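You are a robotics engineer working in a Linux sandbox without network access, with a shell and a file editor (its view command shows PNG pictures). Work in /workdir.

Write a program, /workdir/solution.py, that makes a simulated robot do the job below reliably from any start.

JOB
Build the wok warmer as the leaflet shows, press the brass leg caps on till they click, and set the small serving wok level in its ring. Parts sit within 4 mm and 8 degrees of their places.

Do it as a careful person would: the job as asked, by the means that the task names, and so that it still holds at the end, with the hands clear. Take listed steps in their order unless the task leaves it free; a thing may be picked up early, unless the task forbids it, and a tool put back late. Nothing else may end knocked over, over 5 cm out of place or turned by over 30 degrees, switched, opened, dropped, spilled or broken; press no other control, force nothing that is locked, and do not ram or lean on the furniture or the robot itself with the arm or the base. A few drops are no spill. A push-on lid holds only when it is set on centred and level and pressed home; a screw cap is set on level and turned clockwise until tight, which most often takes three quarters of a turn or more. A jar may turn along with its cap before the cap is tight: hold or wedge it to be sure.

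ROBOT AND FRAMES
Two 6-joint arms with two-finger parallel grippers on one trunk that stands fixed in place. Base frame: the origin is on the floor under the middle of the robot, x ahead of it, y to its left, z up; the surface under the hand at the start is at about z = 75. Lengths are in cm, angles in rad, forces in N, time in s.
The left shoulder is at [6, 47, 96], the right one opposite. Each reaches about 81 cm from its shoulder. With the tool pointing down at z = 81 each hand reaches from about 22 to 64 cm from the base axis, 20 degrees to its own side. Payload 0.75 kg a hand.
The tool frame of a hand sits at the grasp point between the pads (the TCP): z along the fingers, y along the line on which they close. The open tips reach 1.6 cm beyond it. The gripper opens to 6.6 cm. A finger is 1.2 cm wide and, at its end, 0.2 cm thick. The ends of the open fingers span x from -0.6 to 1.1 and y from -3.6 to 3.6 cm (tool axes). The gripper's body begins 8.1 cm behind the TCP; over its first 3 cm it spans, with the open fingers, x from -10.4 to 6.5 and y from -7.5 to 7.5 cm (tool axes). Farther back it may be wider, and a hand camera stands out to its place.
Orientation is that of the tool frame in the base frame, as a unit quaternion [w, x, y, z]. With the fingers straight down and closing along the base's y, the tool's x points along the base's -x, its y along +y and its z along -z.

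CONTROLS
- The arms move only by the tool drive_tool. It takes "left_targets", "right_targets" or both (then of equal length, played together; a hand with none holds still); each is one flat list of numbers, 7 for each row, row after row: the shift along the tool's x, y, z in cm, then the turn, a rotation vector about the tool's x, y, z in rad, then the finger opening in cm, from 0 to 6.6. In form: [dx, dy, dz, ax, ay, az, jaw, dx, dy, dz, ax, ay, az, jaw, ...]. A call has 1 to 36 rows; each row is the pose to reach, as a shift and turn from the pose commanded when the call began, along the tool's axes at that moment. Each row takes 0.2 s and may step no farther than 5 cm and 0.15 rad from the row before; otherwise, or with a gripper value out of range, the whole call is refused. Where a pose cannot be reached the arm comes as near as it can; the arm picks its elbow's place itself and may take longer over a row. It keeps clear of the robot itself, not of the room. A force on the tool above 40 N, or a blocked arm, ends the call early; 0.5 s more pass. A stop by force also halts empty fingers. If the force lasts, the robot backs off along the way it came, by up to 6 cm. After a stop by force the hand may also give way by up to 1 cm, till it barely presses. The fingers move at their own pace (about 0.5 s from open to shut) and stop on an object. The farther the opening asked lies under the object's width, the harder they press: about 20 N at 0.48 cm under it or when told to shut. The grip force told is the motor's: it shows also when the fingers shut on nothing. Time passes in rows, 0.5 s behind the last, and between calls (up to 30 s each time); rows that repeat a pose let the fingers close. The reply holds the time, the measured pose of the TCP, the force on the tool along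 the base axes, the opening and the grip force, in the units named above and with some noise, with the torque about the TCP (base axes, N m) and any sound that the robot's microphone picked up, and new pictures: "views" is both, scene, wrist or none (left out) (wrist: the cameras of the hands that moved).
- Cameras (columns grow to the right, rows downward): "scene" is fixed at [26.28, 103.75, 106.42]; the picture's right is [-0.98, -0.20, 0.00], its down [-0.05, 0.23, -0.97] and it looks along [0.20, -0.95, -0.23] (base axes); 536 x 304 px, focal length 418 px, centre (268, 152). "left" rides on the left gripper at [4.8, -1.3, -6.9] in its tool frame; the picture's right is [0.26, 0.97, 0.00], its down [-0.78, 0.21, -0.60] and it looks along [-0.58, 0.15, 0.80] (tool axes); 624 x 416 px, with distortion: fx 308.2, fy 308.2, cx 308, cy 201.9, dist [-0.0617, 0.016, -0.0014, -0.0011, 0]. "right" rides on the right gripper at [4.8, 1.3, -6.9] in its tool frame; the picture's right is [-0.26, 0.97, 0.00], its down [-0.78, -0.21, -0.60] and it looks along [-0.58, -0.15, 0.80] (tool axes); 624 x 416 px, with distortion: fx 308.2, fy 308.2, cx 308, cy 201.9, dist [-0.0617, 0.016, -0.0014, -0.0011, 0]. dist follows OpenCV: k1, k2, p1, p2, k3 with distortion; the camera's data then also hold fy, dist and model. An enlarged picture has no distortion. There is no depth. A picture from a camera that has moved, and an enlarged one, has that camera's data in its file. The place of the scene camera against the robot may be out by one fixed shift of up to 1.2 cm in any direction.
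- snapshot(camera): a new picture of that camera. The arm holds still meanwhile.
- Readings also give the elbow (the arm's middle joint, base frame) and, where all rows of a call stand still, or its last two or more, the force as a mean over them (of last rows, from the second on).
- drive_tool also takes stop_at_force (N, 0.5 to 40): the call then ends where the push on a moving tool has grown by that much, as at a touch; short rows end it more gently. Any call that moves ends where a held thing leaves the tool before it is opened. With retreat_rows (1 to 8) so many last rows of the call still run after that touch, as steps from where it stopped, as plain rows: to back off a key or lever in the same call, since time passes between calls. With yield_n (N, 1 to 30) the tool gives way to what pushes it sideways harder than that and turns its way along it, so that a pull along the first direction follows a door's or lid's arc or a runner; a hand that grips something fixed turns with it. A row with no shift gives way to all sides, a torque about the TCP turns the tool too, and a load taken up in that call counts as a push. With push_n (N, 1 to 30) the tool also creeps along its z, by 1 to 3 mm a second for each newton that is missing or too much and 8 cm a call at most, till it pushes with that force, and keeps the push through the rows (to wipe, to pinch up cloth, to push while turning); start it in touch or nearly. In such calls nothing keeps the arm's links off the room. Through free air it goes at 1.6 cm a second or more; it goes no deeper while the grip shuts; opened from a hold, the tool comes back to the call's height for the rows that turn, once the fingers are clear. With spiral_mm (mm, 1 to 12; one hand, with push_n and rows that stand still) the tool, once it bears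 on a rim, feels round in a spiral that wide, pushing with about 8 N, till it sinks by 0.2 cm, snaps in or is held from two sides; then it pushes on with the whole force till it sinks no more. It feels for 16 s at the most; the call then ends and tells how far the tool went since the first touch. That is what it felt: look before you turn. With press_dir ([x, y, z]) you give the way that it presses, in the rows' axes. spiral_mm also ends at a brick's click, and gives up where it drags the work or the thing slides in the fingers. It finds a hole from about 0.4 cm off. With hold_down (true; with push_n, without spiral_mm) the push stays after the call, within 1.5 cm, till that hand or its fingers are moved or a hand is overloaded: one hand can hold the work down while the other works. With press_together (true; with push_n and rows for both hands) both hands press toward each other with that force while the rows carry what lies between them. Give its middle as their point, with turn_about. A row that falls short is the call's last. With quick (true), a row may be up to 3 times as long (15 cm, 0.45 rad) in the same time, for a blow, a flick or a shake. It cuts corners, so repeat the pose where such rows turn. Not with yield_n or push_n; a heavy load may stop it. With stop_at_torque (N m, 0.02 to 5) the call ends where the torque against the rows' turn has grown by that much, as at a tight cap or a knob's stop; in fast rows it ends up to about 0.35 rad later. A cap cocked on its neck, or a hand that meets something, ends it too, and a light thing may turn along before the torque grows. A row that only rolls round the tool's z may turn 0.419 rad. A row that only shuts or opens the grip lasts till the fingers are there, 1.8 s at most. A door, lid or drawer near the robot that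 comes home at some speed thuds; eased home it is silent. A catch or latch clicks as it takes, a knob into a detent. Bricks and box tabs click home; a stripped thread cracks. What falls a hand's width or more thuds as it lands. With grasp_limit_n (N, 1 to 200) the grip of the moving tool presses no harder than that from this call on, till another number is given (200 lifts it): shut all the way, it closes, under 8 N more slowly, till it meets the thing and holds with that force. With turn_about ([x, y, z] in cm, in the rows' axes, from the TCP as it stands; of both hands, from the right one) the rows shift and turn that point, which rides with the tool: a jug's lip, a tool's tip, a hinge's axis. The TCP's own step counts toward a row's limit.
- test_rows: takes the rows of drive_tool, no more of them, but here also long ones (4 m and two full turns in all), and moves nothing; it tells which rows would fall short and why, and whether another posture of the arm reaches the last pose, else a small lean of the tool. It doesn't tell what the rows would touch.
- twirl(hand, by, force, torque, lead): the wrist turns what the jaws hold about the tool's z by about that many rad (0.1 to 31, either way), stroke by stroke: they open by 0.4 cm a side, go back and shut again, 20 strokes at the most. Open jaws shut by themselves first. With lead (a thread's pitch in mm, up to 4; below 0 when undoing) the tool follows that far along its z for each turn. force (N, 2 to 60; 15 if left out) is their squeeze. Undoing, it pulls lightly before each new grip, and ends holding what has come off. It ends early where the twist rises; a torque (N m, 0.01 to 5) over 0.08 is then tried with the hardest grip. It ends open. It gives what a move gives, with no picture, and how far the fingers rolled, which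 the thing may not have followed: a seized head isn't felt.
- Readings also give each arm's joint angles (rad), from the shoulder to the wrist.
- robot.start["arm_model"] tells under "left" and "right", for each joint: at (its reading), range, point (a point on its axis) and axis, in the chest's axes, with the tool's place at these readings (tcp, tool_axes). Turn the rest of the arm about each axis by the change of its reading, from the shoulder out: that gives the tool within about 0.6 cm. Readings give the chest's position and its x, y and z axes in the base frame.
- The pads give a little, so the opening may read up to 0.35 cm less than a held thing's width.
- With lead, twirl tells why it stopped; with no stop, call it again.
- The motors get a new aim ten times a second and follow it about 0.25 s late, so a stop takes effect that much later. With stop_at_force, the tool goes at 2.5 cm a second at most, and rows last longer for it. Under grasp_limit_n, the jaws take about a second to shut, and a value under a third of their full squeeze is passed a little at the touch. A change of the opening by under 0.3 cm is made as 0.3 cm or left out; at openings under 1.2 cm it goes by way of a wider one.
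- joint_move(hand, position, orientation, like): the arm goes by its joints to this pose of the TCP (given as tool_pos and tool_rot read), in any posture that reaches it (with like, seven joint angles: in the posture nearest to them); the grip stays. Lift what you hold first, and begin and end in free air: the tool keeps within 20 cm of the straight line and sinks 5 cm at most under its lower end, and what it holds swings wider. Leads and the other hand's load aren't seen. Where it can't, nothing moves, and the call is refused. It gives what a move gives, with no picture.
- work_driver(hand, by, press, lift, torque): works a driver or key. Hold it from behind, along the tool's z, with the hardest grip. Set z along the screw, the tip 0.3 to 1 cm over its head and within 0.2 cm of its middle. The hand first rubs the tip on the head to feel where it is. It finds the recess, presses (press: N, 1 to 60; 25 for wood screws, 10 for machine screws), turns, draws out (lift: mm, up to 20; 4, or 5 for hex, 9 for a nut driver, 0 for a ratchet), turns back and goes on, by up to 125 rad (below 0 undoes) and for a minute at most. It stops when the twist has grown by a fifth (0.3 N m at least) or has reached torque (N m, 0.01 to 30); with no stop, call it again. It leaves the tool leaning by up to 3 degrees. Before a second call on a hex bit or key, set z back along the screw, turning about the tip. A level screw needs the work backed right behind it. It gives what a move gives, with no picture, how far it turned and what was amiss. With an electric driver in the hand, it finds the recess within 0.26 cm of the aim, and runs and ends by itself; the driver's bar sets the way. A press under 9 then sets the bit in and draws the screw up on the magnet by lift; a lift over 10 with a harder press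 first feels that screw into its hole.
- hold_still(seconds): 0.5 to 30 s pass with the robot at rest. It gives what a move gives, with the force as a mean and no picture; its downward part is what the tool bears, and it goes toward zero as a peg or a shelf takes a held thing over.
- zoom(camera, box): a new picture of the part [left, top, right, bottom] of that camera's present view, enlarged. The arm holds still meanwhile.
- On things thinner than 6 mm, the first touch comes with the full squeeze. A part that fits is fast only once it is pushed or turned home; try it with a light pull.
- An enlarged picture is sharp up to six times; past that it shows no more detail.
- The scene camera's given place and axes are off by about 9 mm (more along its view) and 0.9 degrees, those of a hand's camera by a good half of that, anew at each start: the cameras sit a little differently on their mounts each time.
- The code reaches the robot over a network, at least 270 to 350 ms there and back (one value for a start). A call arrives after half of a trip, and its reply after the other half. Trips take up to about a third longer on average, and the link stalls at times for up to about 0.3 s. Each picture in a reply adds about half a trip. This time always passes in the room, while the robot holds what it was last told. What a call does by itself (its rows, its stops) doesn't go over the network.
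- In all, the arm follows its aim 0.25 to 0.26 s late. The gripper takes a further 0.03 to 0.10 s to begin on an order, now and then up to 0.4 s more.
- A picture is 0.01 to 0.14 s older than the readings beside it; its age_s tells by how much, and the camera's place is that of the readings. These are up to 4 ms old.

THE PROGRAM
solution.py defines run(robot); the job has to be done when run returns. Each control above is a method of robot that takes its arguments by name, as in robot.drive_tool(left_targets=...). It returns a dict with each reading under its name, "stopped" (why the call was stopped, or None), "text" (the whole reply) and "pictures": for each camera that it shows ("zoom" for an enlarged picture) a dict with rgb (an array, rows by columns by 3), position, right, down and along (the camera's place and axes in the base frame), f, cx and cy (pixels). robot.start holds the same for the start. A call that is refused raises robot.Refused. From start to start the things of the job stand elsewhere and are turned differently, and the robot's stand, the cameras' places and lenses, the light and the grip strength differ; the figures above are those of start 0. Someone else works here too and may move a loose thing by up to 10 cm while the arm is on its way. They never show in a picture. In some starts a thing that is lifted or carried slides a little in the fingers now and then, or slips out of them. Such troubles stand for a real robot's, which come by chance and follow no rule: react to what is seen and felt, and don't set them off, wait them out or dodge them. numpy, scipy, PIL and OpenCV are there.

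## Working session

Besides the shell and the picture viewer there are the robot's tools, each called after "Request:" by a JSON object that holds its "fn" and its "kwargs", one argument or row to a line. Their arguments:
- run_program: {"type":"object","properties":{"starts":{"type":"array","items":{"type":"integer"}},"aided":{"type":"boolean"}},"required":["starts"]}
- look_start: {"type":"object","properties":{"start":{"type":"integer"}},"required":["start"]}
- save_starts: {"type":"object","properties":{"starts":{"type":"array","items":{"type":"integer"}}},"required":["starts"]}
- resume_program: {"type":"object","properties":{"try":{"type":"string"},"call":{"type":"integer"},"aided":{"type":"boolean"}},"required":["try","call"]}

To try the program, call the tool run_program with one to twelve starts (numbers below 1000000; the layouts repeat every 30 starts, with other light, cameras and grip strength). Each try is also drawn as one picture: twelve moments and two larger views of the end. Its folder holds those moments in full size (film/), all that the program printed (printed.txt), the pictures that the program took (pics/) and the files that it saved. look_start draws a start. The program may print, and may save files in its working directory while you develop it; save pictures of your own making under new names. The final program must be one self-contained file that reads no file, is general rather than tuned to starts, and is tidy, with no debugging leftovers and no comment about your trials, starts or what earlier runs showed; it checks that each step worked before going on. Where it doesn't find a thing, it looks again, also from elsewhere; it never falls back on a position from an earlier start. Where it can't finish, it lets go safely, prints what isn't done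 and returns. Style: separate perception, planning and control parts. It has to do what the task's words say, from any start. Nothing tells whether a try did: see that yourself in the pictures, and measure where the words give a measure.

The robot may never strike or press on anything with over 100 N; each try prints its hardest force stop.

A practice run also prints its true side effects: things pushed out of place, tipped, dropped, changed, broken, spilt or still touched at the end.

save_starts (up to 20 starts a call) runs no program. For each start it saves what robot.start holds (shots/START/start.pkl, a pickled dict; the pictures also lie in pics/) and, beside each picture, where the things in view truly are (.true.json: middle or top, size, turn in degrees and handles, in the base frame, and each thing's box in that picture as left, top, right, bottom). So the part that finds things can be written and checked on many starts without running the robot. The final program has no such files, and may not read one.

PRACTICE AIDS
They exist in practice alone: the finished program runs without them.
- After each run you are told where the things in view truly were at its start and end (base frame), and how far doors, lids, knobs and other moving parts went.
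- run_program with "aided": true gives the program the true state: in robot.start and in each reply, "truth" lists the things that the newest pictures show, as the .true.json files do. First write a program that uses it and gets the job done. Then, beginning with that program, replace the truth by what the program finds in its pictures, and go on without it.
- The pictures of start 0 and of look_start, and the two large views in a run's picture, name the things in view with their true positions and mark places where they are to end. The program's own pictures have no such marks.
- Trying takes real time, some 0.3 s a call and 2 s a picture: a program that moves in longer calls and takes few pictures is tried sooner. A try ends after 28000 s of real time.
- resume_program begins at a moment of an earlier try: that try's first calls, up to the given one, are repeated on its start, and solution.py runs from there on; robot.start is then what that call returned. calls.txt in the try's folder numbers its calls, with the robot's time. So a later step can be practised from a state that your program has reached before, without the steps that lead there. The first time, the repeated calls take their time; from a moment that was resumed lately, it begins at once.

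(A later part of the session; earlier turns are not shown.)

View /workdir/m.png

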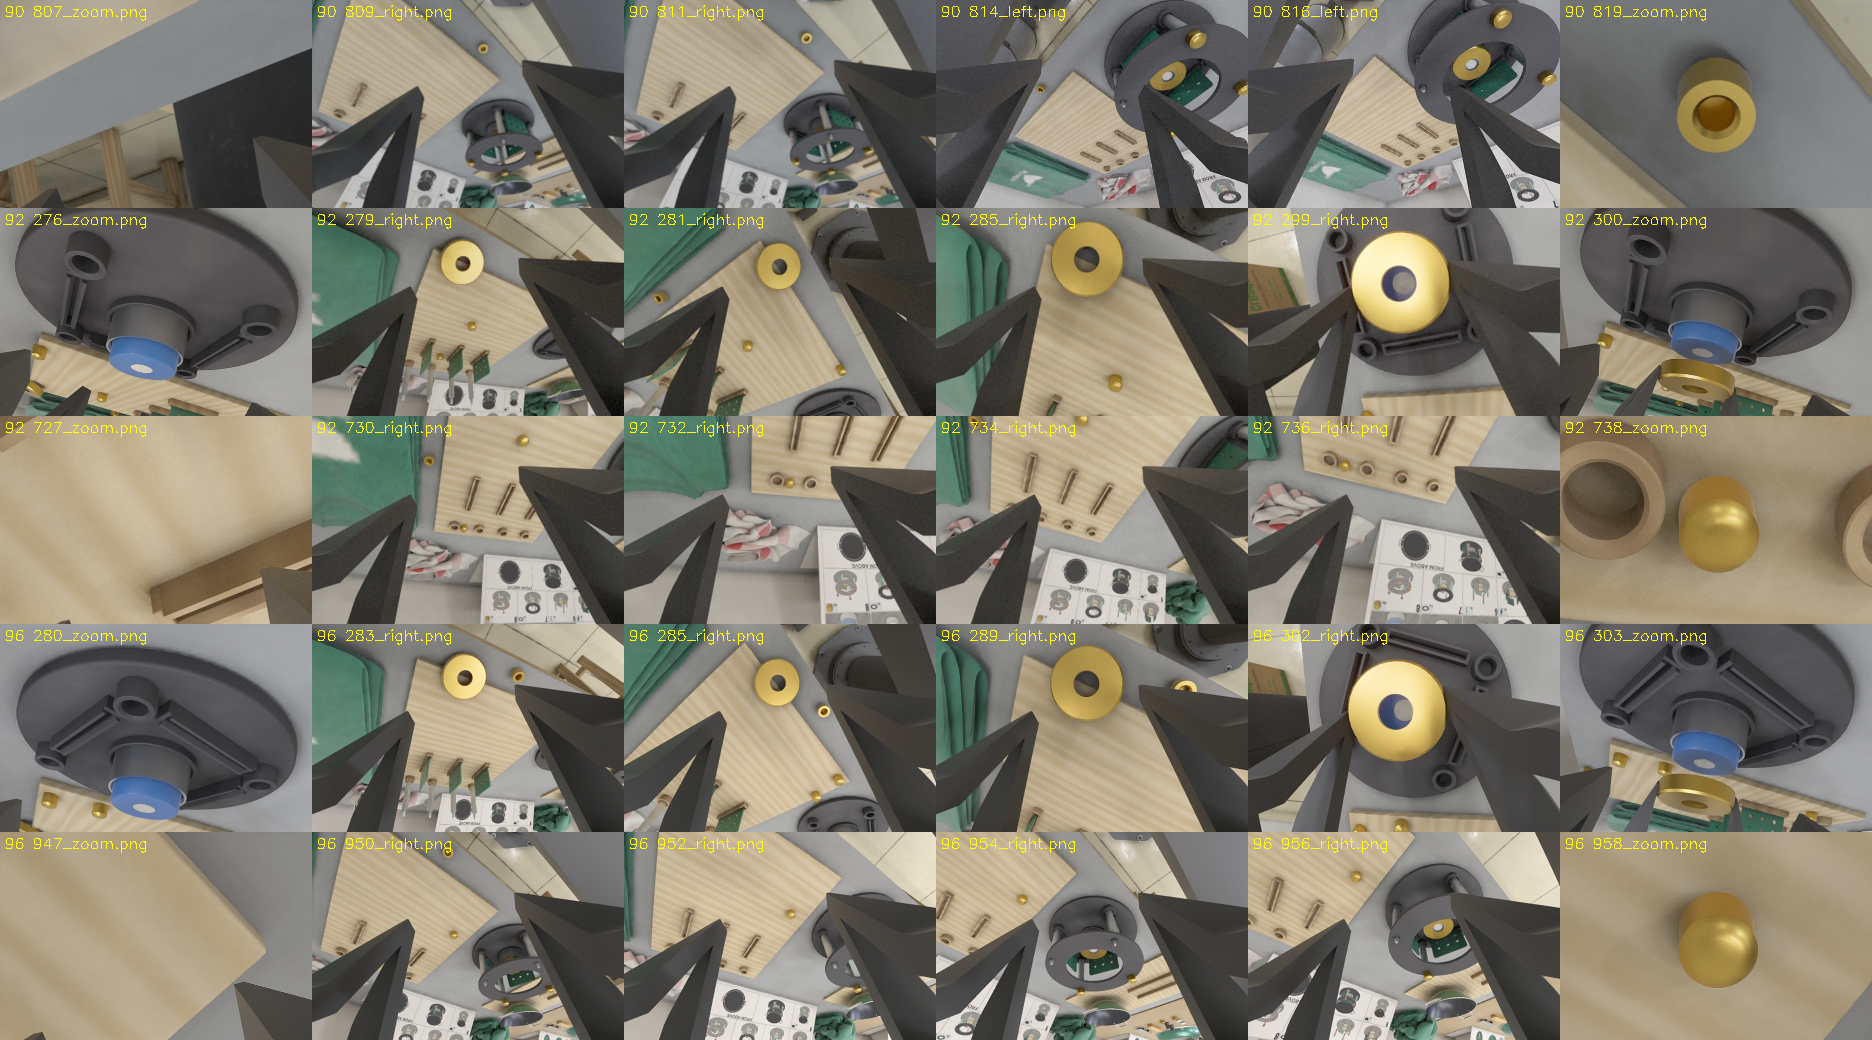

